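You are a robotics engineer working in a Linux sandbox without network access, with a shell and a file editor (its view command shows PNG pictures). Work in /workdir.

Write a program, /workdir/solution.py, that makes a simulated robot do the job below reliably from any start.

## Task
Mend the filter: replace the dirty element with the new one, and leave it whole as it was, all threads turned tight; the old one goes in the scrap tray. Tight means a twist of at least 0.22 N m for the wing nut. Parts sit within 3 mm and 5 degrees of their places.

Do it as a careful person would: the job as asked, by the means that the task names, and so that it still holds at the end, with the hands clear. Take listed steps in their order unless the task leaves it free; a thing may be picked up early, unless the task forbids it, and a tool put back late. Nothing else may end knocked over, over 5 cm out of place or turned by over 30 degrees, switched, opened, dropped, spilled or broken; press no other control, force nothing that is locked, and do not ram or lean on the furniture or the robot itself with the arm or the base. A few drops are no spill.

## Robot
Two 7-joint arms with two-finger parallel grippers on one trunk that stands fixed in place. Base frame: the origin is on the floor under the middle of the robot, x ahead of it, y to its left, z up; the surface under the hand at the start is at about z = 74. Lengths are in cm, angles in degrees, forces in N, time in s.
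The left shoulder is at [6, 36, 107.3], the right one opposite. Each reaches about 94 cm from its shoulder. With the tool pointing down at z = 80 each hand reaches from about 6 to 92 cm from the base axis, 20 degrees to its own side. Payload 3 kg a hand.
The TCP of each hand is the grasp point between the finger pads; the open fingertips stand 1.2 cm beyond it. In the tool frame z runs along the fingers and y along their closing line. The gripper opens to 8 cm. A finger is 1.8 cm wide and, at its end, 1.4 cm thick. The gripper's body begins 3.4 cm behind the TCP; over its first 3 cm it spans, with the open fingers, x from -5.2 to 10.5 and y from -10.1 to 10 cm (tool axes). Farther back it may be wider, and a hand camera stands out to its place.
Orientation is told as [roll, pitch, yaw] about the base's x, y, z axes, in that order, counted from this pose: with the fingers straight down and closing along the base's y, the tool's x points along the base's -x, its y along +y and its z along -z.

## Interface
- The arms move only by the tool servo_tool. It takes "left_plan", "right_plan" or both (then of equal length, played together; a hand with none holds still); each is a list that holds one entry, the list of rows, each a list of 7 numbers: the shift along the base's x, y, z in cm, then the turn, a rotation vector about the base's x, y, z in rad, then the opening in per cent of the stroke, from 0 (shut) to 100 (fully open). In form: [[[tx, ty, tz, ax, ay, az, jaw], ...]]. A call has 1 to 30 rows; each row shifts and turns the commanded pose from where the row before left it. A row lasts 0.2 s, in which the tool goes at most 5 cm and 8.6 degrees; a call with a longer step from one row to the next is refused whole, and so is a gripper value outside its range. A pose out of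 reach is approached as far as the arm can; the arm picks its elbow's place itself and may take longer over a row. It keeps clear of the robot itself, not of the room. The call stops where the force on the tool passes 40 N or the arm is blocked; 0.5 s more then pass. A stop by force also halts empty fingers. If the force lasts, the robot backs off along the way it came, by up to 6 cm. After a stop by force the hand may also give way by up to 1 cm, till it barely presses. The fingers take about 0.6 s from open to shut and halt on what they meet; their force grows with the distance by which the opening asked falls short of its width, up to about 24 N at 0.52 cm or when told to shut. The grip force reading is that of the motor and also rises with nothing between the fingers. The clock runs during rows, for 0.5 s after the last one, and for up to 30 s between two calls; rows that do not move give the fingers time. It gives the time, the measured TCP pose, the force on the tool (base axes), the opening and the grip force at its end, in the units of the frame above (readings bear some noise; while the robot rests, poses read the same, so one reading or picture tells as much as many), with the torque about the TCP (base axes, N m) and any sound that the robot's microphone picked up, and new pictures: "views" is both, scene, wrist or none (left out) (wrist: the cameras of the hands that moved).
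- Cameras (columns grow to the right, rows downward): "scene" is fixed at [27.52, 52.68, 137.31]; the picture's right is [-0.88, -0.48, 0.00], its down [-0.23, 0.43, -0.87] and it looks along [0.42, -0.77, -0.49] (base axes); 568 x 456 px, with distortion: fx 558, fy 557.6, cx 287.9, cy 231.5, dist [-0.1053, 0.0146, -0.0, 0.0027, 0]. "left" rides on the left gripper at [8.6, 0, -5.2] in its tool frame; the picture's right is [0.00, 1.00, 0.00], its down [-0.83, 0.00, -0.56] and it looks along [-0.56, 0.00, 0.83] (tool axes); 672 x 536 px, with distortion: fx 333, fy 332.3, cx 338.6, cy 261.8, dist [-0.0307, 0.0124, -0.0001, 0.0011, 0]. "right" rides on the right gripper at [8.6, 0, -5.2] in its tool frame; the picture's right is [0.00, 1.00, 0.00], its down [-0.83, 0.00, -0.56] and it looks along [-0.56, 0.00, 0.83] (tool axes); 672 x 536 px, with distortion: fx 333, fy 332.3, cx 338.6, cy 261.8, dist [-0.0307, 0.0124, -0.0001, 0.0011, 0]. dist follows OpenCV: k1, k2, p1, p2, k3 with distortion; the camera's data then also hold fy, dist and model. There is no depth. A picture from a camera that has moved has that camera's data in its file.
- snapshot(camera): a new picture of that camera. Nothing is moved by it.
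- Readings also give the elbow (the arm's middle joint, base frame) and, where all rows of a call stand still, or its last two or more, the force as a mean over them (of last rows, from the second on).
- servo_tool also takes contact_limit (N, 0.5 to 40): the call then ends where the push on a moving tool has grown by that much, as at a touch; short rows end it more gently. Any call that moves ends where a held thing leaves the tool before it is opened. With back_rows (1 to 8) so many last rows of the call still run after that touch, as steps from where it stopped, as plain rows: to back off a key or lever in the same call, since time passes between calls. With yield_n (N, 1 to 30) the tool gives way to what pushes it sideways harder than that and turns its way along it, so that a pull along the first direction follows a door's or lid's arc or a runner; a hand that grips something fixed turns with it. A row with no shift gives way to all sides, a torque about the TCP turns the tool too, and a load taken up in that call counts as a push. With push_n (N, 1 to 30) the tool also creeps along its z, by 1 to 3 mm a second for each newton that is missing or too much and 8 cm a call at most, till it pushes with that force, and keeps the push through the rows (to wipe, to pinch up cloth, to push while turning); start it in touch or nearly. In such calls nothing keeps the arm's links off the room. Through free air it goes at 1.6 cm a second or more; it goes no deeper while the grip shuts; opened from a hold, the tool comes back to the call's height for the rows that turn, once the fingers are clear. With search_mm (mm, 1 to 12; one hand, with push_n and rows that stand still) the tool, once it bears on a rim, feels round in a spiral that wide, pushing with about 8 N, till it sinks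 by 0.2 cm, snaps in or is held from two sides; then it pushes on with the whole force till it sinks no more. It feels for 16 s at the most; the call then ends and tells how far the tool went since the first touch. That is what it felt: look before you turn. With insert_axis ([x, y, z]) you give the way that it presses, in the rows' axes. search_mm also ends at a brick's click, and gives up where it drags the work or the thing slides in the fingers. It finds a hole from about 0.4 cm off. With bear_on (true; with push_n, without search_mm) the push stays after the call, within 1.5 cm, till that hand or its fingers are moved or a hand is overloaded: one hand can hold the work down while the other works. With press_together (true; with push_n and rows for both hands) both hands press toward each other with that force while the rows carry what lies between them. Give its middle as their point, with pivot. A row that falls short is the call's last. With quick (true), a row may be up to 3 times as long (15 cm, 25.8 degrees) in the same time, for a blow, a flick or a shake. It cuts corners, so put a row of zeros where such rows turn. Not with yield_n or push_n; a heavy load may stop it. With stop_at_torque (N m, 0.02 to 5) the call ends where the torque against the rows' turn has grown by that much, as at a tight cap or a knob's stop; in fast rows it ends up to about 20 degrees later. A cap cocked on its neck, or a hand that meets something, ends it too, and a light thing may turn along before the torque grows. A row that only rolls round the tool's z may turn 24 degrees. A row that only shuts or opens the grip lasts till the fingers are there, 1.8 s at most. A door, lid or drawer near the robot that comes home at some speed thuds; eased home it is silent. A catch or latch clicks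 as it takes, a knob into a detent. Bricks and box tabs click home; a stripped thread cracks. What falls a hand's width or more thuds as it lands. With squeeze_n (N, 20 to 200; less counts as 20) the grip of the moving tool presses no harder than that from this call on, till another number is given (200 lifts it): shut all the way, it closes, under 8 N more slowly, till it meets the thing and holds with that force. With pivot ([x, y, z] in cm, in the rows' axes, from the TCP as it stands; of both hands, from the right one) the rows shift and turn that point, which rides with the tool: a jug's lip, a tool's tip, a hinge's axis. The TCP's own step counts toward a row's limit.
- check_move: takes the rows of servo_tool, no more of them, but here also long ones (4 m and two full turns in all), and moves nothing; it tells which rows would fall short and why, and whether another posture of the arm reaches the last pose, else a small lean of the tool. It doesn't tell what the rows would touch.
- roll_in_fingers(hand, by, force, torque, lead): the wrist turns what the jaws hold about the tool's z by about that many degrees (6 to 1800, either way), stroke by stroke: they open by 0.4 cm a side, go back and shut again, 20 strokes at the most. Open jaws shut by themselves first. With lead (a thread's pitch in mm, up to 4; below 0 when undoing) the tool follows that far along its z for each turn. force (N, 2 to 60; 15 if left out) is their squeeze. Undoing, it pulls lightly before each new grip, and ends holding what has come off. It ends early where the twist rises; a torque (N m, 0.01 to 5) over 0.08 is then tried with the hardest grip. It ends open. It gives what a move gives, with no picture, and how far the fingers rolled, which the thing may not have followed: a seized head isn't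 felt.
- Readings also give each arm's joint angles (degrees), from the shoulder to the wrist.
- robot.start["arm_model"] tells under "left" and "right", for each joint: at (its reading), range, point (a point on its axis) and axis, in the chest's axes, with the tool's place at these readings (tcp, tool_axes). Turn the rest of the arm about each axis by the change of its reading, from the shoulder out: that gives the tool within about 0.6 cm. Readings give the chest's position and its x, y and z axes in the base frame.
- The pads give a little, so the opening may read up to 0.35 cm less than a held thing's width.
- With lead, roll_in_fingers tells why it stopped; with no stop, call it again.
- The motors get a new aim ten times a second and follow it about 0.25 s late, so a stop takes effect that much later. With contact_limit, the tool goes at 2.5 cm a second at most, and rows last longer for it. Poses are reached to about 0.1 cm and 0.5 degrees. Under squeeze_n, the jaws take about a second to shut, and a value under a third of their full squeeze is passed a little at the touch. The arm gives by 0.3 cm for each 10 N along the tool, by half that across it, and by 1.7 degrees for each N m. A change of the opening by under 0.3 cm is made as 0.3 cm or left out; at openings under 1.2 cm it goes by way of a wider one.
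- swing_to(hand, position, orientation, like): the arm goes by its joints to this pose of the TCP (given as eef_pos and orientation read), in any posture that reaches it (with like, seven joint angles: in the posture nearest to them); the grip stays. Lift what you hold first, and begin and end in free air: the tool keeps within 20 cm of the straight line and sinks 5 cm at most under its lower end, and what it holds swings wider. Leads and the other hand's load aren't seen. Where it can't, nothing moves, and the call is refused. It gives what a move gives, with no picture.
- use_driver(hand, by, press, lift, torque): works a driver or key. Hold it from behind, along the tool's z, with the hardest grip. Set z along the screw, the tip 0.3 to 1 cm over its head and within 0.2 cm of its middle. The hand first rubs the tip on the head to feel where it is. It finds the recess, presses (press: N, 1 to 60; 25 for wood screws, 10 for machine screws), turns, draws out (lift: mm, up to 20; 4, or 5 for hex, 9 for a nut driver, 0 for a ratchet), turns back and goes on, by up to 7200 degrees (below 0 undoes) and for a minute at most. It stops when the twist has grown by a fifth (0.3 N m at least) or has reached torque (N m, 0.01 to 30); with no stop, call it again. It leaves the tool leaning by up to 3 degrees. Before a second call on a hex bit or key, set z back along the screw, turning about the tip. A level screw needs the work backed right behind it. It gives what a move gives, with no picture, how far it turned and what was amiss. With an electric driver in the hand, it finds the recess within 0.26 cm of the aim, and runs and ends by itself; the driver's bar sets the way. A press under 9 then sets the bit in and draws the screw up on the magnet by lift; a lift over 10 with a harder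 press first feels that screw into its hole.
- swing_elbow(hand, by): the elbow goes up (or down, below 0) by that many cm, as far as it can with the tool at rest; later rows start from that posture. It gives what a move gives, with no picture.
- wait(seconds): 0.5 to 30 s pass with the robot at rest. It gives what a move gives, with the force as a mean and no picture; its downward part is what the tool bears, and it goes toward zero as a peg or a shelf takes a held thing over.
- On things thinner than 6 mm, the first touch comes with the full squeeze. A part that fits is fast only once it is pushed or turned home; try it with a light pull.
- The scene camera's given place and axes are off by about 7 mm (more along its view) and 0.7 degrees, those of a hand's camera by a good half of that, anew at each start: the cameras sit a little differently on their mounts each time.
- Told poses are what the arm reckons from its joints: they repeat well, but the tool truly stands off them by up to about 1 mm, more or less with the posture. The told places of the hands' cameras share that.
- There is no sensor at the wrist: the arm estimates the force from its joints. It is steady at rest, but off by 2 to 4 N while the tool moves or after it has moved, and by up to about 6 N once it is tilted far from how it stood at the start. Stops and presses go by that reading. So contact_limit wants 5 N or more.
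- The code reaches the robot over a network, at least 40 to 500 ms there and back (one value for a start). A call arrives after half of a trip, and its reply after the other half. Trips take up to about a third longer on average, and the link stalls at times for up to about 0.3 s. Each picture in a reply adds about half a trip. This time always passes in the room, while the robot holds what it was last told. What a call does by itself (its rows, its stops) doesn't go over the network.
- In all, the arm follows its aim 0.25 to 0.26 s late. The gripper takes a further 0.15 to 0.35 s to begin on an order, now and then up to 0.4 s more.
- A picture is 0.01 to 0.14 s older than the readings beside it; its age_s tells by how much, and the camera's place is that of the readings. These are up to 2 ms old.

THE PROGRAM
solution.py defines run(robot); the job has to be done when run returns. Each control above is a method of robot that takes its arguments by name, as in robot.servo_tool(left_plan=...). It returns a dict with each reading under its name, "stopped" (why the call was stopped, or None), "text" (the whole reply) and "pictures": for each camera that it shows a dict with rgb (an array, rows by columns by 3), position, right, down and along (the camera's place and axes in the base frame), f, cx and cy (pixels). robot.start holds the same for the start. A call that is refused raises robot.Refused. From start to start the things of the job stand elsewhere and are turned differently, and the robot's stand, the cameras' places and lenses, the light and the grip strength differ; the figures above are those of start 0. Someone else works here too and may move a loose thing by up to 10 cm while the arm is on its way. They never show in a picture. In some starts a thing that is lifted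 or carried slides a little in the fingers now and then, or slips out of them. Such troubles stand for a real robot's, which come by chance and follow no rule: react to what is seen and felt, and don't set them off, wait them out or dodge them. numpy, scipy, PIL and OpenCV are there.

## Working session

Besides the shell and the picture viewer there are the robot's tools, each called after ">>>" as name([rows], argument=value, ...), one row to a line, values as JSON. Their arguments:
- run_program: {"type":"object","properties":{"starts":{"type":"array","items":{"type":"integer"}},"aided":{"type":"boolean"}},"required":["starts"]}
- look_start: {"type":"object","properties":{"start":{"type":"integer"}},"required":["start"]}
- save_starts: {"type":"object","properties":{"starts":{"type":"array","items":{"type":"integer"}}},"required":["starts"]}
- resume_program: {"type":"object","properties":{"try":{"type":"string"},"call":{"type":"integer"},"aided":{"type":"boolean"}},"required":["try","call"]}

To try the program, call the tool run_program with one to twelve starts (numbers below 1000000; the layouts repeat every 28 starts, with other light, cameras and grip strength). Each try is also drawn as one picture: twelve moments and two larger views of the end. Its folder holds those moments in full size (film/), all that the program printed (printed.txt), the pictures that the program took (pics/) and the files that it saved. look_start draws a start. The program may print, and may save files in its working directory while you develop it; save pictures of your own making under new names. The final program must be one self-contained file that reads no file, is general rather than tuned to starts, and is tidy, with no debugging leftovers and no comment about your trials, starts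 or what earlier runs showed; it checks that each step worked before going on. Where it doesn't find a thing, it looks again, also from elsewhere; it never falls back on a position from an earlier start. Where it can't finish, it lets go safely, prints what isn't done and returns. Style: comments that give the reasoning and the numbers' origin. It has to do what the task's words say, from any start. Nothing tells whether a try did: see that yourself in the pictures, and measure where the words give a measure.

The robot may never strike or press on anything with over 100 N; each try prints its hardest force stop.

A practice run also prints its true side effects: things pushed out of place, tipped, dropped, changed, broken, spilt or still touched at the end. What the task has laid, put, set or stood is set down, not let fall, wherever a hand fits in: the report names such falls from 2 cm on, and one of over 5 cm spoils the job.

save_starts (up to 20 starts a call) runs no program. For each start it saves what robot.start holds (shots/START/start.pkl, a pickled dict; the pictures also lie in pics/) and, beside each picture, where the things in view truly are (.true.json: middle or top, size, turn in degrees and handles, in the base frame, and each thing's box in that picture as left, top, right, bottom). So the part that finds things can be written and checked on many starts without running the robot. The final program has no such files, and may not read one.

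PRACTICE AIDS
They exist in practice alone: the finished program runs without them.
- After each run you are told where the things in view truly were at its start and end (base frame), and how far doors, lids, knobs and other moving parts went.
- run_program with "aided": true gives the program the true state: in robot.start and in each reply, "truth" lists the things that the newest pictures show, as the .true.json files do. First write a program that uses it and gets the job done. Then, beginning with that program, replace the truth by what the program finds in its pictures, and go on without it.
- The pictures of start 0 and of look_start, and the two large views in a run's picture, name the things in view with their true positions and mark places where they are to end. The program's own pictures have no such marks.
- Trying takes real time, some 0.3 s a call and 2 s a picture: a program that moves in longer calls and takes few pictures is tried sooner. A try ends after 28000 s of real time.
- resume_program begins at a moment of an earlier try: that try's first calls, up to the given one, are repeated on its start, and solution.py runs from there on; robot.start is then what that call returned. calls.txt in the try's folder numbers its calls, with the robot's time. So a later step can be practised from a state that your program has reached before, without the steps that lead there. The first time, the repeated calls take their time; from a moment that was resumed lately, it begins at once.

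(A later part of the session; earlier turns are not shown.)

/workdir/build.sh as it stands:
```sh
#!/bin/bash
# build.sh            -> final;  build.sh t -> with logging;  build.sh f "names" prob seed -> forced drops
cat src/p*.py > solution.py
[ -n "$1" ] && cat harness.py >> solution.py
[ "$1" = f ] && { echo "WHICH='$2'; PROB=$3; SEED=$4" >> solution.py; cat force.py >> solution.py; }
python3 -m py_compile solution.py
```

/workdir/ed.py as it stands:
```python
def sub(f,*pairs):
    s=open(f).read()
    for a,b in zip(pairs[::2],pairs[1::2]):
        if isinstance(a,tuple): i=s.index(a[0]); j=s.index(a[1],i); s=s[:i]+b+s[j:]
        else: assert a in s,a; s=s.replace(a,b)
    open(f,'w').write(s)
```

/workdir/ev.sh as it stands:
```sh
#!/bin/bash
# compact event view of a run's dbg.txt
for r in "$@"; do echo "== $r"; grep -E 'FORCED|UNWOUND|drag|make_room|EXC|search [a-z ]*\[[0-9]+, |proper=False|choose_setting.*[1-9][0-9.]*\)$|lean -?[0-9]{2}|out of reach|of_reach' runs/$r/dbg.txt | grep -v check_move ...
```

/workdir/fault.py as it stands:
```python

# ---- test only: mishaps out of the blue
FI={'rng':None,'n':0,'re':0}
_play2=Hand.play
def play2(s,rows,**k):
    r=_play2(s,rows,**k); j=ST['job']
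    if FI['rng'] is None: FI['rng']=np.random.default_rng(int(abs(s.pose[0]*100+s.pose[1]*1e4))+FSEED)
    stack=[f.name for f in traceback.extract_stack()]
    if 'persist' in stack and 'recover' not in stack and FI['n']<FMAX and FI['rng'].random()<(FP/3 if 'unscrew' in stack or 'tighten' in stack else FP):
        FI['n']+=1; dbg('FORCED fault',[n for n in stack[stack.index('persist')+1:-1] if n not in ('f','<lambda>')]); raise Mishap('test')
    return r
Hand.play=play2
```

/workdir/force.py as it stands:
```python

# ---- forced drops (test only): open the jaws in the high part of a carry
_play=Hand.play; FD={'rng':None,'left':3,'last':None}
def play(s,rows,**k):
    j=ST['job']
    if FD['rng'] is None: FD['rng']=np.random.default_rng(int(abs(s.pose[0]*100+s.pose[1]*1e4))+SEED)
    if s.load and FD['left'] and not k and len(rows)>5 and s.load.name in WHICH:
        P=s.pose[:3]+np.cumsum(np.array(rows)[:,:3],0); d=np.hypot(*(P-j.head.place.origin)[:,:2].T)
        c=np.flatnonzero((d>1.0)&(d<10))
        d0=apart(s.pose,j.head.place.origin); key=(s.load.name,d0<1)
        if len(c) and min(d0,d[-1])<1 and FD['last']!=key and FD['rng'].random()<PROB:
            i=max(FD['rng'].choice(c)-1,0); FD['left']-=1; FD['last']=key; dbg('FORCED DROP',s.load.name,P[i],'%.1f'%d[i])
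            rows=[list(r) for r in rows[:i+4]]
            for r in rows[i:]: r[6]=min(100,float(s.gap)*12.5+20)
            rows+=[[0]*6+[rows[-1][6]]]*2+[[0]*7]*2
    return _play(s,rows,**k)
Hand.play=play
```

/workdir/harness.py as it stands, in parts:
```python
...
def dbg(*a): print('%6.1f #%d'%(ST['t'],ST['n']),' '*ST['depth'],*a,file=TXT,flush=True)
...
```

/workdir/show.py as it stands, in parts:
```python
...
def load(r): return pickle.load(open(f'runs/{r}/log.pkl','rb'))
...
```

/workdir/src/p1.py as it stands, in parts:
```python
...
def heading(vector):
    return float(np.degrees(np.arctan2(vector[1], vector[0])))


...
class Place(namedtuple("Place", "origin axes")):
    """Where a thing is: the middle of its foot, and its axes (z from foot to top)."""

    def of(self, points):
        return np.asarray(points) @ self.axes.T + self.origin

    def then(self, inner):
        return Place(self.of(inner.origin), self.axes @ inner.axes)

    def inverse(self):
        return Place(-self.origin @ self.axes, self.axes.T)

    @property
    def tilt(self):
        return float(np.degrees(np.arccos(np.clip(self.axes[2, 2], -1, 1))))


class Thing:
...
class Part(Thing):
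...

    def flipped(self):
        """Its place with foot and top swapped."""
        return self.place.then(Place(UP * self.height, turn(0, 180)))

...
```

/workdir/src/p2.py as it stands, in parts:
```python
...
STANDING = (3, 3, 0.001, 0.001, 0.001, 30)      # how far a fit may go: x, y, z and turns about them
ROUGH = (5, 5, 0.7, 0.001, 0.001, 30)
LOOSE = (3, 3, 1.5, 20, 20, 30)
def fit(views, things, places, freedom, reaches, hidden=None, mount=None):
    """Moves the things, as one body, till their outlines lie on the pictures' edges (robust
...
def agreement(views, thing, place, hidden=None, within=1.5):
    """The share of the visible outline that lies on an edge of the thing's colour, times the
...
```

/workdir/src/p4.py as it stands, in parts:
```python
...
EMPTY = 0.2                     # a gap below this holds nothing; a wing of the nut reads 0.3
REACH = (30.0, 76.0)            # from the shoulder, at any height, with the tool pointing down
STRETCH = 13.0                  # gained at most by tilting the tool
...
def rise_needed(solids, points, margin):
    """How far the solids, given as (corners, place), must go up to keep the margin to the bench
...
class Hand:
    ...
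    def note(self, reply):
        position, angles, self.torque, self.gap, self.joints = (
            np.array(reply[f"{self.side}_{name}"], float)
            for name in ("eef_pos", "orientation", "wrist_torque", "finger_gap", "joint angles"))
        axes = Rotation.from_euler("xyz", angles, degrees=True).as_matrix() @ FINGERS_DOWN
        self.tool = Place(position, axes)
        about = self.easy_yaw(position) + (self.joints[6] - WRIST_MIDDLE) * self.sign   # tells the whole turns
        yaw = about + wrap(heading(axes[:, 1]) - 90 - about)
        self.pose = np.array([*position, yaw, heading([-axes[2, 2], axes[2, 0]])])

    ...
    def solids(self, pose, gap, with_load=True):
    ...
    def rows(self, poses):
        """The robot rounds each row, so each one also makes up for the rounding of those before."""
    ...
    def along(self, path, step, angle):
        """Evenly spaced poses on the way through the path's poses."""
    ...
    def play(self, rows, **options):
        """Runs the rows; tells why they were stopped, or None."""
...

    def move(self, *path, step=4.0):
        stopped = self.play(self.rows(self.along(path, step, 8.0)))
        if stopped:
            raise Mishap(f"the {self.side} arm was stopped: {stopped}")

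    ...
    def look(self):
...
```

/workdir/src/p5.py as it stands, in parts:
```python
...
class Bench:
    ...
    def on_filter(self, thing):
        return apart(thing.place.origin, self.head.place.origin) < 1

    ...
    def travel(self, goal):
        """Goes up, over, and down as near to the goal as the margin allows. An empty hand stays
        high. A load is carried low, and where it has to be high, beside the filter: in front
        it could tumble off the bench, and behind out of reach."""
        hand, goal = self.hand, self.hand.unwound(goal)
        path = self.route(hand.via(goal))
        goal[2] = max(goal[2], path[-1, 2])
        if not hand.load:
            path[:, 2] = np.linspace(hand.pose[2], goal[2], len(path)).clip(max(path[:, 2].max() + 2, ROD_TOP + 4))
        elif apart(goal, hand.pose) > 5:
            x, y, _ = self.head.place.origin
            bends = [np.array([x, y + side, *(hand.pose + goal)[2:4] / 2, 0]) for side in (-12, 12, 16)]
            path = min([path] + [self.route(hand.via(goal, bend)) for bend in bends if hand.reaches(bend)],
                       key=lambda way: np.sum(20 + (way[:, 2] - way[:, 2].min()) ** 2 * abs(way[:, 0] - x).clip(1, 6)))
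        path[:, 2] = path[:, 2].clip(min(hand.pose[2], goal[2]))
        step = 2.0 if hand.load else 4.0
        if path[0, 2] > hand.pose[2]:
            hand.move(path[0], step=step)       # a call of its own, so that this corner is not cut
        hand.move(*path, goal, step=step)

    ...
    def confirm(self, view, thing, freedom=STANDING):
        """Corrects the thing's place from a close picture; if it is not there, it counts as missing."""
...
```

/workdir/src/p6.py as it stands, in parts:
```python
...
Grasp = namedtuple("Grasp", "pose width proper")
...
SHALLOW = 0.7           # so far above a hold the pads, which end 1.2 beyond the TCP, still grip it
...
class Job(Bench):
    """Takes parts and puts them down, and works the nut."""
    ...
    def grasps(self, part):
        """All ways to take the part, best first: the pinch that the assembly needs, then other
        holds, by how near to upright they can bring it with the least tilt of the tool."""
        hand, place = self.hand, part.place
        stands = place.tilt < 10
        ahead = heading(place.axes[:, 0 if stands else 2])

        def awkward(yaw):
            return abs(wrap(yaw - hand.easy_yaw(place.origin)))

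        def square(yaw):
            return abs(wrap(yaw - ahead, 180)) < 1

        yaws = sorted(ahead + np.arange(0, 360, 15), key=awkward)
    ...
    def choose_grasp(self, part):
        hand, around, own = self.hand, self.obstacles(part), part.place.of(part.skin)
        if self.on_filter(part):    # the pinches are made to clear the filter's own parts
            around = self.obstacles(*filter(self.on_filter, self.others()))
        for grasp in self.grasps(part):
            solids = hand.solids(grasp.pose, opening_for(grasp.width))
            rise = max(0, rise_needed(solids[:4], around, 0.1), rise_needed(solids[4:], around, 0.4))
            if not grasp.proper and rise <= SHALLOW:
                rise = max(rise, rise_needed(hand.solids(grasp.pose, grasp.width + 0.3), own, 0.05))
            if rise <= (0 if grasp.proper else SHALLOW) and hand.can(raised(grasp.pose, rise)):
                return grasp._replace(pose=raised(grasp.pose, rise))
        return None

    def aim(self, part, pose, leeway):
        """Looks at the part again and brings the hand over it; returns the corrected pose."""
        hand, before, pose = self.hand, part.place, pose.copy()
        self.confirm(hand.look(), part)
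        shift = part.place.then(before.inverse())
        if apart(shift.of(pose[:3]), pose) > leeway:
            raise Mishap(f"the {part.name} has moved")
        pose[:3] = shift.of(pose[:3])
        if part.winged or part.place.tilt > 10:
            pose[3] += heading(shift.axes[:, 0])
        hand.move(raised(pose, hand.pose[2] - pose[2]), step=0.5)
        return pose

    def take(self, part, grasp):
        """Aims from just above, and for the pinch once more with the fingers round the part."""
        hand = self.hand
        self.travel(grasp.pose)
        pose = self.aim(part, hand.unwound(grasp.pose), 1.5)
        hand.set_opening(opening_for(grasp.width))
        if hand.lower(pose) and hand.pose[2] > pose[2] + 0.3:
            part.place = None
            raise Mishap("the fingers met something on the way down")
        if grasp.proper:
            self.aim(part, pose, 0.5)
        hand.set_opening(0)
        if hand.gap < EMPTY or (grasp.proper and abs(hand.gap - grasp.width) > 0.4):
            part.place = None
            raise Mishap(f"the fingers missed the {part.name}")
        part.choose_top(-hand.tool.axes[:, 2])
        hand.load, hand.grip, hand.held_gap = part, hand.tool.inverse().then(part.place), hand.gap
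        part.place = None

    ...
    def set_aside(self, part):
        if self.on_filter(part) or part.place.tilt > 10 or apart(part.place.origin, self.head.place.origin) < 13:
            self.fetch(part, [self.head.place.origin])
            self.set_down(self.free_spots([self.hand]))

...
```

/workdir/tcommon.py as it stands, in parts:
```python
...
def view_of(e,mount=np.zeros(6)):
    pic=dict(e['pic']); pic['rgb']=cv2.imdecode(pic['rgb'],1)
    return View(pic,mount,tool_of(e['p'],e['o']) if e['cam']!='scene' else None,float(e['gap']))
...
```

View /workdir/v/a.png

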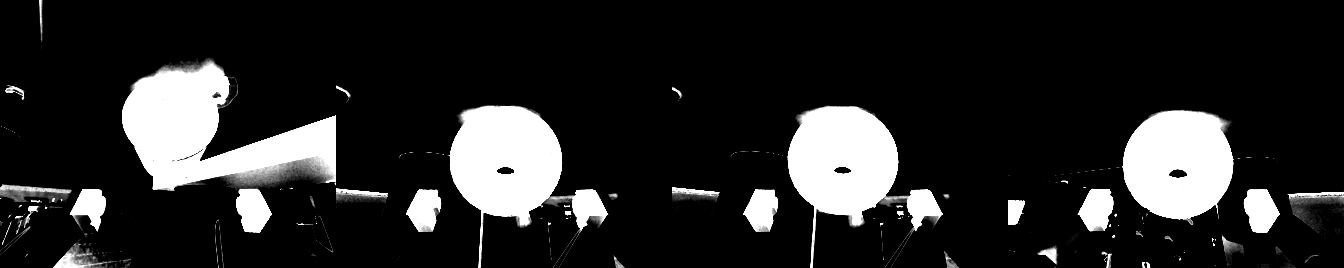

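```bash
cd /workdir && cat > /tmp/e.py <<'EOF'
from ed import sub
sub('src/p6.py',
'''        self.confirm(hand.look(), part)
        shift =''','''        self.confirm(hand.look(), part, STANDING if part.stands else LYING)
        shift =''',
'if part.winged or part.place.tilt > 10:','if part.winged or not part.stands:',
'''        hand, place = self.hand, part.place
        stands = place.tilt < 10
''','''        hand, place, stands = self.hand, part.place, part.stands
''',
'if self.on_filter(part) or part.place.tilt > 10 or apart','if self.on_filter(part) or not part.stands or apart')
sub('src/p2.py','ROUGH = (5','LYING = (3, 3, 0.2, 0.001, 0.001, 3)\nROUGH = (5')
sub('src/p1.py','''    def flipped(self):''','''    @property
    def stands(self):
        return self.place.tilt < 10

    def flipped(self):''')
EOF
cp /tmp/e.py e_.py && python3 e_.py && ./build.sh && cat > t_y.py <<'EOF'
from tcommon import *
J=Job.__new__(Job)
class R: start=pickle.load(open('shots/0/start.pkl','rb'))
J=Job(R); N={t.name:t for t in J.loose}
import re
for d in sorted(glob.glob('runs/02[137]_start*')):
    t=open(d+'/dbg.txt').read(); L=None
    for m in re.finditer(r'>confirm ([a-z ]+) pic (\d+) ag (\S+) \[[^\]]*\] tilt (\S+)',t):
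        if float(m[4])<10: continue
        L=L or pickle.load(open(d+'/log.pkl','rb')); e=L[int(m[2])]; v=view_of(e,e['mount']); th=N[m[1]]; p0=Place(*e['known'][m[1]]); o=[]
        for fr in (STANDING,LYING):
            p=fit([v],[th],[p0],fr,(20,12,6,3,3)).places[0]; s=p.then(p0.inverse())
            o+=['%.2f'%agreement([v],th,p),p.of(th.middle)-p0.of(th.middle),round(heading(s.axes[:,0]))]
        print(m[1][:4],*o)
EOF
python3 t_y.py | sort | head -50
```

```text
bowl 0.50 [ 0.16  0.1  -0.  ] 6 0.75 [-0.06  0.02 -0.16] 0
bowl 0.50 [ 0.2   0.15 -0.  ] 9 0.81 [-0.01 -0.16 -0.18] 0
bowl 0.51 [ 0.04  0.03 -0.  ] 0 0.58 [-0.06 -0.17 -0.16] 0
bowl 0.56 [ 0.05  0.03 -0.  ] 0 0.73 [-0.04 -0.13 -0.15] 0
bowl 0.60 [ 0.07 -0.25 -0.  ] -7 0.83 [ 0.1  -0.   -0.08] 0
bowl 0.61 [-0.01 -0.36  0.  ] 0 0.60 [ 0.03 -0.26  0.07] -1
bowl 0.64 [-0.17  0.01 -0.  ] -6 0.76 [ 0.08 -0.01 -0.1 ] 0
bowl 0.67 [-0.02 -0.08 -0.  ] 0 0.78 [-0.07 -0.17 -0.07] 0
bowl 0.68 [ 0.06 -0.21 -0.  ] 0 0.84 [-0.01 -0.14 -0.11] 0
bowl 0.70 [ 0.01 -0.12 -0.  ] -1 0.87 [ 0.03 -0.14 -0.08] 0
bowl 0.70 [-0.05 -0.01 -0.  ] 0 0.77 [-0.04 -0.06 -0.04] 0
bowl 0.75 [-0.07 -0.05  0.  ] 1 0.80 [-0.06 -0.02  0.03] 0
bowl 0.80 [ 0.02 -0.09  0.  ] 1 0.80 [ 0.01 -0.07  0.03] 0
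bowl 0.80 [-0.03 -0.01 -0.  ] 0 0.86 [-0.04  0.04 -0.08] 0
bowl 0.80 [0.16 0.04 0.  ] -2 0.86 [0.09 0.04 0.06] 0
bowl 0.81 [-0.03  0.18  0.  ] 1 0.79 [-0.01  0.16  0.02] 0
bowl 0.84 [-0.02  0.    0.  ] 0 0.84 [-0.02  0.01  0.  ] 0
bowl 0.84 [-0.1   0.02 -0.  ] -1 0.89 [-0.11  0.03 -0.03] -1
bowl 0.89 [0.02 0.01 0.  ] 0 0.92 [-0.01  0.02  0.04] 0
dirt 0.38 [-0.15 -0.03 -0.  ] 0 0.70 [ 0.04 -0.04 -0.14] 0
dirt 0.43 [-0.    0.02 -0.  ] 0 0.52 [-0.07  0.01 -0.12] 0
dirt 0.44 [-0.03  0.23  0.  ] 3 0.84 [0.01 0.11 0.09] 0
dirt 0.49 [-0.17  0.05 -0.  ] 3 0.71 [-0.03 -0.   -0.06] 0
dirt 0.49 [0.06 0.07 0.  ] -1 0.86 [-0.    0.07  0.06] 0
dirt 0.52 [ 0.03 -0.03 -0.  ] 0 0.81 [-0.01 -0.01 -0.21] 0
dirt 0.52 [ 0.2  -0.09 -0.  ] 0 0.53 [ 0.22 -0.1  -0.03] 0
dirt 0.52 [-0.01  0.   -0.  ] 0 0.52 [ 0.01 -0.01 -0.03] 0
dirt 0.53 [ 0.08  0.1  -0.  ] 1 0.69 [ 0.17  0.03 -0.08] 0
dirt 0.53 [-0.05  0.06  0.  ] 0 0.55 [-0.03  0.04  0.03] 0
dirt 0.54 [-0.16  0.04 -0.  ] 0 0.54 [-0.15  0.04 -0.01] 0
dirt 0.55 [ 0.02  0.03 -0.  ] 0 0.72 [-0.08  0.   -0.17] 0
dirt 0.55 [ 0.26 -0.23  0.  ] -6 0.75 [-0.01 -0.04  0.05] 0
dirt 0.56 [-0.02  0.04 -0.  ] 0 0.71 [ 0.04  0.01 -0.09] 0
dirt 0.57 [0.06 0.01 0.  ] -2 0.73 [-0.02  0.02  0.05] 0
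dirt 0.61 [-0.04 -0.04 -0.  ] -1 0.63 [-0.04 -0.07 -0.05] -1
dirt 0.64 [ 0.1  -0.06  0.  ] -2 0.77 [ 0.03 -0.02  0.04] 0
dirt 0.65 [ 0.01 -0.05 -0.  ] 0 0.72 [ 0.04 -0.   -0.06] 0
dirt 0.65 [-0.03 -0.01 -0.  ] 1 0.76 [ 0.03 -0.02 -0.04] 0
dirt 0.66 [-0.05  0.02 -0.  ] 2 0.80 [ 0.02 -0.01 -0.04] 0
dirt 0.67 [-0.01 -0.07  0.  ] 0 0.68 [-0.02 -0.03  0.05] 0
dirt 0.68 [-0.04  0.03  0.  ] 1 0.81 [-0.05  0.    0.03] 0
dirt 0.69 [ 0.06 -0.07 -0.  ] -1 0.76 [ 0.07 -0.04 -0.02] 0
dirt 0.69 [ 0.1  -0.04  0.  ] -1 0.70 [ 0.06 -0.03  0.03] 0
dirt 0.69 [-0.09  0.01  0.  ] 0 0.77 [-0.09  0.    0.02] 0
dirt 0.71 [ 0.02 -0.02 -0.  ] 0 0.78 [ 0.03 -0.02 -0.02] 0
dirt 0.72 [ 0.01 -0.04 -0.  ] 0 0.73 [ 0.04 -0.04 -0.05] 0
dirt 0.72 [ 0.02 -0.   -0.  ] 1 0.77 [ 0.05 -0.02 -0.02] 0
dirt 0.72 [-0.05 -0.01 -0.  ] 0 0.73 [-0.04 -0.01 -0.01] 0
dirt 0.74 [ 0.03 -0.03 -0.  ] 0 0.75 [ 0.03 -0.02 -0.01] 0
dirt 0.74 [-0.02  0.07  0.  ] 0 0.75 [-0.02  0.06  0.01] 0
```

```bash
cd /workdir && cp -r src /tmp/src_ctx4b && ./build.sh f "wing nut,bowl,dirty element,new element" 0.4 11 && echo "FSEED=2; FMAX=3; FP=0.012" >> solution.py && cat fault.py >> solution.py && cat > quiet.py <<'EOF'
_print=print
def print(*a,**k):
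    if a and str(a[0]).startswith('Trying again'): return
    _print(*a,**k)
EOF
cat quiet.py >> solution.py
```

```text
(no output)
```

>>> run_program(starts=[40,41,42,43,44,45,46,47,48,49,50,51], aided=true)

```text
start 40: the program ran to its end; ended at 760 s after 486 calls; force stops 0; side effects: none; picture: runs/028_start40/film.png
truly, at the start (base frame, cm): new element middle [45.2, 17.9, 77.6], turned 47.0 degrees; filter bowl middle [57.0, -5.0, 83.3], turned -90.0 degrees; wing nut middle [57.0, -5.0, 89.4], turned -90.0 degrees; scrap tray top [52.0, -28.0, 74.4], turned -90.0 degrees; leaflet middle [80.3, -14.2, 87.3], turned -93.0 degrees; scrap tray middle [52.0, -28.0, 75.7], turned -90.0 degrees
truly, at the end (base frame, cm): new element middle [57.0, -4.9, 82.0], turned 32.0 degrees; filter bowl middle [57.0, -5.0, 83.3], turned 120.0 degrees; wing nut middle [57.0, -5.0, 89.4], turned -125.0 degrees; dirty element middle [51.8, -28.5, 78.0], turned -3.0 degrees; scrap tray top [51.9, -28.7, 74.4], turned -92.0 degrees
t 760.4 pics 90 j3 59.5 cpu 23

start 41: the program ran to its end; ended at 994 s after 533 calls; force stops 0; side effects: none; picture: runs/028_start41/film.png
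truly, at the start (base frame, cm): new element middle [54.7, 2.2, 77.6], turned 140.0 degrees; filter bowl middle [67.0, 0.0, 83.3], turned -90.0 degrees; wing nut middle [67.0, 0.0, 89.4], turned -90.0 degrees; scrap tray top [62.0, -23.0, 74.4], turned -90.0 degrees; scrap tray middle [62.0, -23.0, 75.7], turned -90.0 degrees
truly, at the end (base frame, cm): new element middle [67.0, 0.0, 82.0], turned 29.0 degrees; filter bowl middle [67.0, 0.0, 83.3], turned -91.0 degrees; wing nut middle [67.0, 0.0, 89.4], turned 45.0 degrees; dirty element middle [61.6, -24.5, 78.0], turned -113.0 degrees; scrap tray top [61.8, -24.6, 74.4], turned -94.0 degrees
t 994.3 pics 102 j3 46.6 cpu 24

start 42: the program ran to its end; ended at 754 s after 472 calls; force stops 0; side effects: none; picture: runs/028_start42/film.png
truly, at the start (base frame, cm): new element middle [64.9, 22.0, 77.6], turned -15.0 degrees; filter bowl middle [72.0, 5.0, 83.3], turned -90.0 degrees; wing nut middle [72.0, 5.0, 89.4], turned -90.0 degrees; scrap tray top [67.0, -18.0, 74.4], turned -90.0 degrees; scrap tray middle [67.0, -18.0, 75.7], turned -90.0 degrees
truly, at the end (base frame, cm): filter bowl middle [72.0, 5.1, 83.3], turned -101.0 degrees; wing nut middle [72.0, 5.0, 89.4], turned -98.0 degrees; dirty element middle [67.2, -17.9, 78.0], turned -126.0 degrees; scrap tray top [67.0, -18.0, 74.4], turned -90.0 degrees
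t 753.6 pics 91 j3 51.1 cpu 22

start 43: the program ran to its end; ended at 566 s after 333 calls; force stops 0; side effects: none; picture: runs/028_start43/film.png
truly, at the start (base frame, cm): new element middle [54.2, 18.3, 77.6], turned 111.0 degrees; filter bowl middle [62.0, 0.0, 83.3], turned -90.0 degrees; wing nut middle [62.0, 0.0, 89.4], turned -90.0 degrees; scrap tray top [57.0, -23.0, 74.4], turned -90.0 degrees; scrap tray middle [57.0, -23.0, 75.7], turned -90.0 degrees
truly, at the end (base frame, cm): new element middle [62.0, 0.1, 82.0], turned 84.0 degrees; filter bowl middle [95.8, -27.1, 77.8], turned -135.0 degrees; wing nut middle [46.1, 0.2, 75.2], turned -13.0 degrees; dirty element middle [56.8, -23.0, 78.0], turned -110.0 degrees; scrap tray top [56.2, -23.6, 74.4], turned -88.0 degrees
Stopped, as no hand can get at the bowl. Not done: put the bowl on; screw the wing nut on tight; see that the dirty element is still in the tray.
t 566.2 pics 70 j3 44.6 cpu 19

start 44: the program ran to its end; ended at 771 s after 413 calls; force stops 1, the hardest at 40 N; side effects: none; picture: runs/028_start44/film.png
truly, at the start (base frame, cm): new element middle [50.9, 28.0, 77.6], turned 75.0 degrees; filter bowl middle [62.0, 5.0, 83.3], turned -90.0 degrees; wing nut middle [62.0, 5.0, 89.4], turned -90.0 degrees; scrap tray top [57.0, -18.0, 74.4], turned -90.0 degrees; scrap tray middle [57.0, -18.0, 75.7], turned -90.0 degrees; leaflet middle [83.3, 8.5, 87.3], turned -71.0 degrees
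truly, at the end (base frame, cm): filter bowl middle [62.1, 5.1, 83.3], turned -85.0 degrees; wing nut middle [62.0, 5.0, 89.4], turned -103.0 degrees; dirty element middle [57.0, -18.1, 78.0], turned -107.0 degrees; scrap tray top [57.0, -18.0, 74.4], turned -90.0 degrees
t 770.5 pics 68 j3 125.6 cpu 17

start 45: the program ran to its end; ended at 634 s after 340 calls; force stops 0; side effects: none; picture: runs/028_start45/film.png
truly, at the start (base frame, cm): new element middle [58.6, 25.5, 77.6], turned -168.0 degrees; filter bowl middle [62.0, 0.0, 83.3], turned -90.0 degrees; wing nut middle [62.0, 0.0, 89.4], turned -90.0 degrees; scrap tray top [57.0, -23.0, 74.4], turned -90.0 degrees; scrap tray middle [57.0, -23.0, 75.7], turned -90.0 degrees
truly, at the end (base frame, cm): new element middle [62.0, 0.1, 82.0], turned 169.0 degrees; filter bowl middle [101.8, -32.2, 77.8], turned 178.0 degrees; wing nut middle [51.8, -11.3, 75.2], turned 69.0 degrees; dirty element middle [56.2, -24.5, 78.0], turned -117.0 degrees; scrap tray top [57.0, -23.0, 74.4], turned -90.0 degrees
Stopped, as the bowl is not in sight. Not done: put the bowl on; screw the wing nut on tight; see that the dirty element is still in the tray.
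t 634.0 pics 74 j3 126.3 cpu 25

start 46: the program ran to its end; ended at 964 s after 526 calls; force stops 0; side effects: none; picture: runs/028_start46/film.png
truly, at the start (base frame, cm): new element middle [41.1, 15.4, 77.6], turned 84.0 degrees; filter bowl middle [57.0, 5.0, 83.3], turned -90.0 degrees; wing nut middle [57.0, 5.0, 89.4], turned -90.0 degrees; scrap tray top [52.0, -18.0, 74.4], turned -90.0 degrees; scrap tray middle [52.0, -18.0, 75.7], turned -90.0 degrees
truly, at the end (base frame, cm): filter bowl middle [56.9, 5.0, 83.3], turned 59.0 degrees; dirty element middle [51.9, -18.5, 78.0], turned 130.0 degrees; scrap tray top [51.8, -18.5, 74.4], turned -91.0 degrees
t 963.7 pics 98 j3 126.1 cpu 28

start 47: the program ran to its end; ended at 744 s after 425 calls; force stops 0; side effects: none; picture: runs/028_start47/film.png
truly, at the start (base frame, cm): new element middle [69.5, 19.3, 77.6], turned -131.0 degrees; filter bowl middle [62.0, 0.0, 83.3], turned -90.0 degrees; wing nut middle [62.0, 0.0, 89.4], turned -90.0 degrees; scrap tray top [57.0, -23.0, 74.4], turned -90.0 degrees; scrap tray middle [57.0, -23.0, 75.7], turned -90.0 degrees
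truly, at the end (base frame, cm): filter bowl middle [62.0, 0.1, 83.3], turned -117.0 degrees; wing nut middle [62.0, 0.0, 89.4], turned -104.0 degrees; dirty element middle [57.0, -23.5, 78.0], turned 97.0 degrees; scrap tray top [56.9, -23.5, 74.4], turned -92.0 degrees
t 744.3 pics 83 j3 126.1 cpu 23

start 48: the program ran to its end; ended at 742 s after 416 calls; force stops 0; side effects: none; picture: runs/028_start48/film.png
truly, at the start (base frame, cm): new element middle [65.6, 12.0, 77.6], turned -152.0 degrees; filter bowl middle [57.0, -5.0, 83.3], turned -90.0 degrees; wing nut middle [57.0, -5.0, 89.4], turned -90.0 degrees; scrap tray top [52.0, -28.0, 74.4], turned -90.0 degrees; scrap tray middle [52.0, -28.0, 75.7], turned -90.0 degrees
truly, at the end (base frame, cm): filter bowl middle [57.1, -5.0, 83.3], turned 33.0 degrees; dirty element middle [51.9, -25.0, 78.0], turned -107.0 degrees; scrap tray top [52.0, -28.0, 74.4], turned -90.0 degrees
t 742.1 pics 81 j3 126.8 cpu 24

start 49: the program ran to its end; ended at 1015 s after 531 calls; force stops 0; side effects: none; picture: runs/028_start49/film.png
truly, at the start (base frame, cm): new element middle [66.1, 34.0, 77.6], turned -101.0 degrees; filter bowl middle [67.0, 10.0, 83.3], turned -90.0 degrees; wing nut middle [67.0, 10.0, 89.4], turned -90.0 degrees; scrap tray top [62.0, -13.0, 74.4], turned -90.0 degrees; scrap tray middle [62.0, -13.0, 75.7], turned -90.0 degrees
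truly, at the end (base frame, cm): filter bowl middle [67.1, 10.0, 83.3], turned -152.0 degrees; wing nut middle [67.0, 10.0, 89.4], turned -98.0 degrees; dirty element middle [62.1, -13.1, 78.0], turned -101.0 degrees; scrap tray top [62.0, -13.0, 74.4], turned -90.0 degrees
t 1015.0 pics 109 j3 45.6 cpu 30

start 50: the program ran to its end; ended at 859 s after 554 calls; force stops 1, the hardest at 154 N; side effects: none; picture: runs/028_start50/film.png
truly, at the start (base frame, cm): new element middle [55.8, 32.7, 77.6], turned -172.0 degrees; filter bowl middle [67.0, 5.0, 83.3], turned -90.0 degrees; wing nut middle [67.0, 5.0, 89.4], turned -90.0 degrees; scrap tray top [62.0, -18.0, 74.4], turned -90.0 degrees; scrap tray middle [62.0, -18.0, 75.7], turned -90.0 degrees
truly, at the end (base frame, cm): new element middle [67.0, 5.1, 82.0], turned -39.0 degrees; filter bowl middle [67.0, 5.0, 83.3], turned -91.0 degrees; wing nut middle [67.0, 5.0, 89.4], turned -129.0 degrees; dirty element middle [62.2, -17.9, 78.0], turned -83.0 degrees; scrap tray top [62.0, -18.0, 74.4], turned -90.0 degrees
t 859.2 pics 113 j3 55.4 cpu 27

start 51: the program ran to its end; ended at 752 s after 448 calls; force stops 0; side effects: none; picture: runs/028_start51/film.png
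truly, at the start (base frame, cm): new element middle [58.7, 26.4, 77.6], turned -63.0 degrees; filter bowl middle [62.0, 10.0, 83.3], turned -90.0 degrees; wing nut middle [62.0, 10.0, 89.4], turned -90.0 degrees; scrap tray top [57.0, -13.0, 74.4], turned -90.0 degrees; scrap tray middle [57.0, -13.0, 75.7], turned -90.0 degrees
truly, at the end (base frame, cm): filter bowl middle [62.1, 10.0, 83.3], turned -133.0 degrees; wing nut middle [62.0, 10.0, 89.4], turned 91.0 degrees; dirty element middle [56.8, -14.5, 78.0], turned -104.0 degrees; scrap tray top [56.9, -14.6, 74.4], turned -93.0 degrees
t 752.4 pics 89 j3 126.5 cpu 28
```

```bash
cd /workdir && for s in 50 44; do echo == $s; grep -B12 -A3 "passed its limit" runs/028_start$s/dbg.txt | head -17 | sed -E 's/ +/ /g; s/Grasp\(pose=array//' | cut -c1-210; done; ./ev.sh 028_start43 028_start45 | grep -v "fault\| test " | cut -c1-150
```

```text
== 50
 196.4 #121 search wing nut [20] [0.7 0.61 0.5 0.32] [61.09 15.13 74.82] tilt 91.1 hx 80 hz -10 ERR [0.07 0.21 0.46] true tilt 90 yaw 80.0
 196.4 #121 inspect wing nut
 209.8 #129 search wing nut [21, 22, 23] [0.77 0.77 0.77 0.77 0.77] [60.97 14.88 75.03] tilt 91.2 hx 80 hz -11 ERR [-0.05 -0.04 0.74] true tilt 90 yaw 80.0
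 216.1 #132 >confirm new element pic 24 ag 0.92 [55.87 32.75 74. ] tilt 0.0 hx 3 hz 129 ERR [0.07 0.05 0. ] true tilt 0 yaw -172.0
 219.2 #134 >confirm scrap tray pic 25 ag 0.81 [ 62.19 -17.99 74. ] tilt 0.0 hx 0 hz 148 ERR [ 0.19 0.01 -0. ] true tilt 0 yaw -90.0
 219.2 #134 fetch wing nut
 219.2 #135 take wing nut ([ 62.24, 14.64, 75.3 , 319.46, 0. ]), width=4.8, proper=False)
 223.3 #137 >confirm wing nut pic 26 ag 0.78 [61. 14.87 74.94] tilt 91.2 hx 80 hz -11 ERR [-0.02 -0.05 0.65] true tilt 90 yaw 80.0
 230.8 #140 >lower free [ 62.23 14.63 75.23 -40.5 0. ] over aim 0.02 F [0.9 0.9 2.5]
 236.6 #141 >take right gap 4.6 [ 61.65 14.21 75.23 -41.5 0.1 ] F [-22.5 -17.1 10.1]
 236.6 #141 set_down
 236.6 #143 >choose_setting (array([51. , 5.01, 74. ]), 117.34389772048418, 180)
 238.4 #144 !! servo_tool stops so far: 1, the hardest at 154 N | stopped in row 3 (right hand): the force on the tool passed its limit at 154 N (the readings are from after the stop); the commanded pose is now
 238.4 #144 EXC set_down the wing nut slipped pic 26 ag 0.78 [ 61.14 14.2 77.02 -41.49 0.4 ] 2.24
 238.4 #144 recover
 241.0 #145 !! wait stops so far: 1, the hardest at 154 N
== 44
 381.7 #207 FORCED DROP wing nut [62.04 12.71 87.12] 7.7
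 387.0 #208 EXC thread_on the wing nut slipped pic 36 ag 0.82 [ 62. 8.78 91.61 -75.6 0.2 ] 0.0
 387.0 #208 recover
 395.4 #213 search wing nut [37] [0.91 0.9 0.84 0.68] [58.14 21.81 75.2 ] tilt 95.5 hx 34 hz -56 ERR [ 0. -0.08 0.67] true tilt 90 yaw 33.0
 395.4 #213 inspect wing nut
 412.2 #221 search wing nut [38, 39, 40] [0.78 0.78 0.78 0.77 0.77] [58.13 21.89 75.01] tilt 90.8 hx 33 hz -57 ERR [-0.01 -0.01 0.59] true tilt 90 yaw 33.0
 419.0 #224 >confirm dirty element pic 41 ag 0.88 [ 57.04 -18.14 74.4 ] tilt 0.0 hx -17 hz -46 ERR [ 0.04 -0.04 -0. ] true tilt 0 yaw -107.0
 420.7 #226 >confirm scrap tray pic 42 ag 0.68 [ 57.07 -18.09 74. ] tilt 0.0 hx 0 hz -18 ERR [ 0.07 -0.09 -0. ] true tilt 0 yaw -90.0
 420.7 #226 fetch wing nut
 420.7 #227 take wing nut ([ 59.12, 20.38, 75.3 , -56.57, 0. ]), width=4.8, proper=False)
 426.1 #229 >confirm wing nut pic 43 ag 0.82 [58.12 21.86 74.9 ] tilt 90.8 hx 33 hz -57 ERR [-0.02 -0.04 0.47] true tilt 90 yaw 33.0
 432.5 #232 >lower free [ 59.14 20.3 75.24 -56.9 0.1 ] over aim 0.05 F [1.1 0.9 1.7]
 433.8 #233 !! servo_tool stops so far: 1, the hardest at 40 N | stopped in row 1 (left hand): the force on the tool passed its limit at 40 N (the readings are from after the stop); the commanded pose is now th
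 433.8 #233 >take left gap 5.51 [ 59.14 20.3 75.25 -57. 0.1 ] F [ 0.9 0.5 -0.2]
 433.8 #233 set_down
 433.8 #239 >choose_setting (array([58.04, 23. , 74. ]), -104.0274840826795, 90)
== 028_start43
#90 FORCED DROP nut [57.7 -0.0 90.8] 4.2
#91 EXC set_down the nut slipped pic 11 ag 0.7 [ 54.0 -0.1 87.5 127.1 0.2 ] 0.0
#106 search nut [14, 15, 16] [0.7] [ 43.9 -16.3 75.6] tilt 124.1 hz -151 T 124 yaw -60.0
#112 take nut ([ 43.0, -16.8, 75.4, 28.9, -10. ]), width=4.8
#125 take nut ([ 43. , -16.7, 75.4, 29.3, -10. ]), width=4.8
#133 >choose_setting (array([45.9, -0.0, 74. ]), 86.9, 90)
#153 search nut [25, 26, 27] [0.8] [46.2 1.0 75.0] tilt 91.2 hz -92 T 90 yaw -1.0
#154 take nut ([ 46.1, -0.7, 75.5, 87.5, -25. ]), width=4.8
#162 >choose_setting (array([45.9, -0.0, 74. ]), 86.9, 15.0)
#235 EXC confirm the new gone pic 44 ag 0.0 [54.2 18.2 83.0 86.8 0.2 ] 7.9
#250 search new [46, 47, 48] [0.9] [47.4 13.5 81.2] tilt 179.9 hz -168 T 0 yaw 111.0
#309 FORCED DROP bowl [61.9 -8.0 95.9] 8.0
#310 EXC thread_on the bowl slipped pic 62 ag 0.8 [ 61.9 -5.6 100.3 73.5 -0. ] 0.0
#321 search bowl [64, 65, 66] [0.8] [ 92.2 -23.7 77.8] tilt 89.6 hz -45 T 90 yaw -135.0
#327 make_room bowl
#327 drag bowl
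#327 drag bowl
#328 EXC make_room no hand can get at the bowl pic 69 ag 0.6 [ 39.9 57.9 110.0 -0.2 -0.2 ] 8.0
== 028_start45
#89 FORCED DROP nut [62.0 -3.6 92.0] 3.7
#90 EXC set_down the nut slipped pic 11 ag 0.7 [ 62.1 -7.7 87.8 133.8 0.1 ] 0.0
#103 search nut [13, 14, 15] [0.7] [ 52.0 -12.0 75.0] tilt 89.5 hz 148 T 90 yaw 58.0
#109 take nut ([ 50.5, -11.1, 75.5, 327.6, -25. ]), width=4.8
#116 >choose_setting (array([50.0, 16.0, 74. ]), 154.7, 15.0)
#117 EXC set_down the nut slipped pic 18 ag 0.4 [ 50.6 -11.1 78.9 -31.1 -25. ] 0.0
#130 search nut [20, 21, 22] [0.7] [ 51.8 -11.2 74.0] tilt 0.1 hz -135 T 0 yaw 69.0
#199 !! servo_tool right hand out of reach, approached as far as the arm can: row 19 (row 19: joint 1, 2 at its end (1 is at the shoulder); short by 2
#199 EXC set_down the right arm was stopped: out of reach pic 35 ag 0.3 [49.1 9.7 83. 86.8 0.1 ] 5.5
#217 search dirty [37, 38, 39] [0.7] [49.3 9.8 74.0] tilt 0.2 hz -173 T 0 yaw -82.0
#279 FORCED DROP bowl [62.0 -8. 95.9] 8.0
#280 EXC thread_on the bowl slipped pic 53 ag 0.7 [ 62.0 -5.6 100.4 75.6 0.2 ] 0.0
```

```bash
cd /workdir && cat > t_y.py <<'EOF'
import glob,re,numpy as np
F=[];G={}
for f in sorted(glob.glob('runs/02*_start*/dbg.txt')):
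    t=open(f).read()
    for m in re.finditer(r' take ([a-z ]+) Grasp[^\n]*width=([\d.]+), proper=(\w+)\)\n(?:[^\n]*(?:confirm|lower|!!)[^\n]*\n)+[^\n]*>take \w+ gap (\S+) \[[^\]]*\] F \[([^\]]*)\]',t):
        F.append((round(float(np.linalg.norm([float(x) for x in m[5].split()])),1),m[1][:4],m[3][0])); G.setdefault((m[1],m[2],m[3]),[]).append(float(m[4]))
print(len(F),sorted(F)[-14:])
for k,v in sorted(G.items()): print(k,len(v),sorted(v)[:4],sorted(v)[-4:])
EOF
python3 t_y.py; grep -l "passed its limit" runs/0[12]*/dbg.txt
```

```text
693 [(4.7, 'wing', 'T'), (5.0, 'bowl', 'T'), (5.0, 'wing', 'T'), (5.0, 'wing', 'T'), (5.2, 'wing', 'T'), (5.4, 'wing', 'T'), (5.5, 'dirt', 'F'), (5.5, 'wing', 'T'), (5.5, 'wing', 'T'), (5.6, 'wing', 'T'), (7.0, 'wing', 'T'), (7.4, 'dirt', 'F'), (9.5, 'bowl', 'F'), (30.0, 'wing', 'F')]
('bowl', '2.95', 'False') 28 [2.89, 2.9, 2.91, 2.91] [2.96, 2.96, 2.96, 2.97]
('bowl', '2.95', 'True') 153 [2.9, 2.91, 2.91, 2.91] [2.99, 2.99, 2.99, 2.99]
('bowl', '7.5', 'False') 8 [7.45, 7.47, 7.49, 7.5] [7.53, 7.53, 7.56, 7.61]
('dirty element', '5.6', 'False') 40 [5.54, 5.56, 5.57, 5.58] [5.71, 5.71, 5.95, 6.05]
('dirty element', '5.6', 'True') 92 [5.49, 5.51, 5.52, 5.52] [5.64, 5.64, 5.64, 5.65]
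('dirty element', '7.2', 'False') 7 [7.14, 7.15, 7.15, 7.15] [7.15, 7.15, 7.21, 7.21]
('new element', '5.6', 'False') 16 [5.56, 5.57, 5.57, 5.59] [5.64, 5.65, 5.66, 5.68]
('new element', '5.6', 'True') 90 [5.49, 5.49, 5.49, 5.5] [5.63, 5.63, 5.64, 5.64]
('wing nut', '1.8', 'True') 215 [1.75, 1.75, 1.75, 1.75] [1.8, 1.8, 1.8, 1.8]
('wing nut', '4.8', 'False') 44 [1.47, 1.78, 1.79, 1.79] [4.67, 4.68, 4.68, 5.51]
runs/020_start13/dbg.txt
runs/025_start14/dbg.txt
runs/028_start44/dbg.txt
runs/028_start50/dbg.txt
```

```bash
cd /workdir && grep -B5 -A1 "passed its limit" runs/020_start13/dbg.txt | head -8 | sed -E 's/ +/ /g; s/Grasp\(pose=array//' | cut -c1-180; cat > e_.py <<'EOF'
from ed import sub
sub('src/p4.py',
'''        position, angles, self.torque, self.gap, self.joints = (
            np.array(reply[f"{self.side}_{name}"], float)
            for name in ("eef_pos", "orientation", "wrist_torque", "finger_gap", "joint angles"))''',
'''        position, angles, self.force, self.torque, self.gap, self.joints = (
            np.array(reply[f"{self.side}_{name}"], float)
            for name in ("eef_pos", "orientation", "ft_force", "wrist_torque", "finger_gap", "joint angles"))''',
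'''    def move(self, *path, step=4.0):
        stopped = self.play(self.rows(self.along(path, step, 8.0)))''',
'''    def move(self, *path, step=4.0, **options):
        stopped = self.play(self.rows(self.along(path, step, 8.0)), **options)''',
'''REACH = (30.0''','''CAUGHT = 15.0                   # more force than a part's weight and the reading's error of 6 N explain
REACH = (30.0''')
sub('src/p5.py',
'''        if path[0, 2] > hand.pose[2]:
            hand.move(path[0], step=step)       # a call of its own, so that this corner is not cut
''','''        if path[0, 2] > hand.pose[2]:       # a call of its own, so that this corner is not cut
            hand.move(path[0], step=step, **({"contact_limit": CAUGHT} if hand.load else {}))
''')
sub('src/p6.py',
'''            if not grasp.proper and rise <= SHALLOW:
                rise = max(rise, rise_needed(hand.solids(grasp.pose, grasp.width + 0.3), own, 0.05))
''','''            if not grasp.proper and rise <= SHALLOW:    # the fingers also need room to shut
                rise = max(rise, rise_needed(hand.solids(grasp.pose, grasp.width + 0.3), own, 0.05),
                           rise_needed(hand.solids(grasp.pose, grasp.width - 0.5)[:4], around, 0.1))
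''',
'''        if hand.gap < EMPTY or (grasp.proper and abs(hand.gap - grasp.width) > 0.4):
''','''        least = grasp.width - 0.4 if grasp.proper else EMPTY
        if not least < hand.gap < grasp.width + 0.5 or np.linalg.norm(hand.force) > CAUGHT:
''')
EOF
python3 e_.py && ./build.sh
```

```text
 936.9 #547 >confirm bowl pic 95 ag 0.70 [79.34 -5.51 77.77] tilt 89.2 hx 23 hz -67 ERR [-0.04 0.08 1.29] true tilt 90 yaw 23.0
 944.6 #550 >lower free [ 80.11 -7.35 78.5 112.98 5.3 ] over aim 0.04 F [ 0.4 1.1 -0.5]
 946.8 #551 >take right gap 7.53 [ 80.09 -7.33 78.54 113.48 5.3 ] F [1.3 0.6 1.3]
 946.8 #551 set_down
 946.8 #553 >choose_setting (array([ 78.97, -15.96, 74. ]), 60.355368565676194, 90)
 955.8 #558 !! servo_tool stops so far: 1, the hardest at 46 N | stopped in row 1 (right hand): the force on the tool passed its limit at 46 N (the readings are from after the stop
 955.8 #558 >lower touch [ 80.75 -13.77 81.82 59.93 3.5 ] over aim 4.10 F [-0.6 -0.3 9.3]
```

```bash
cd /workdir && ./build.sh f "wing nut,bowl,dirty element,new element" 0.4 11 && echo "FSEED=2; FMAX=3; FP=0.012" >> solution.py && cat fault.py quiet.py >> solution.py
```

```text
(no output)
```

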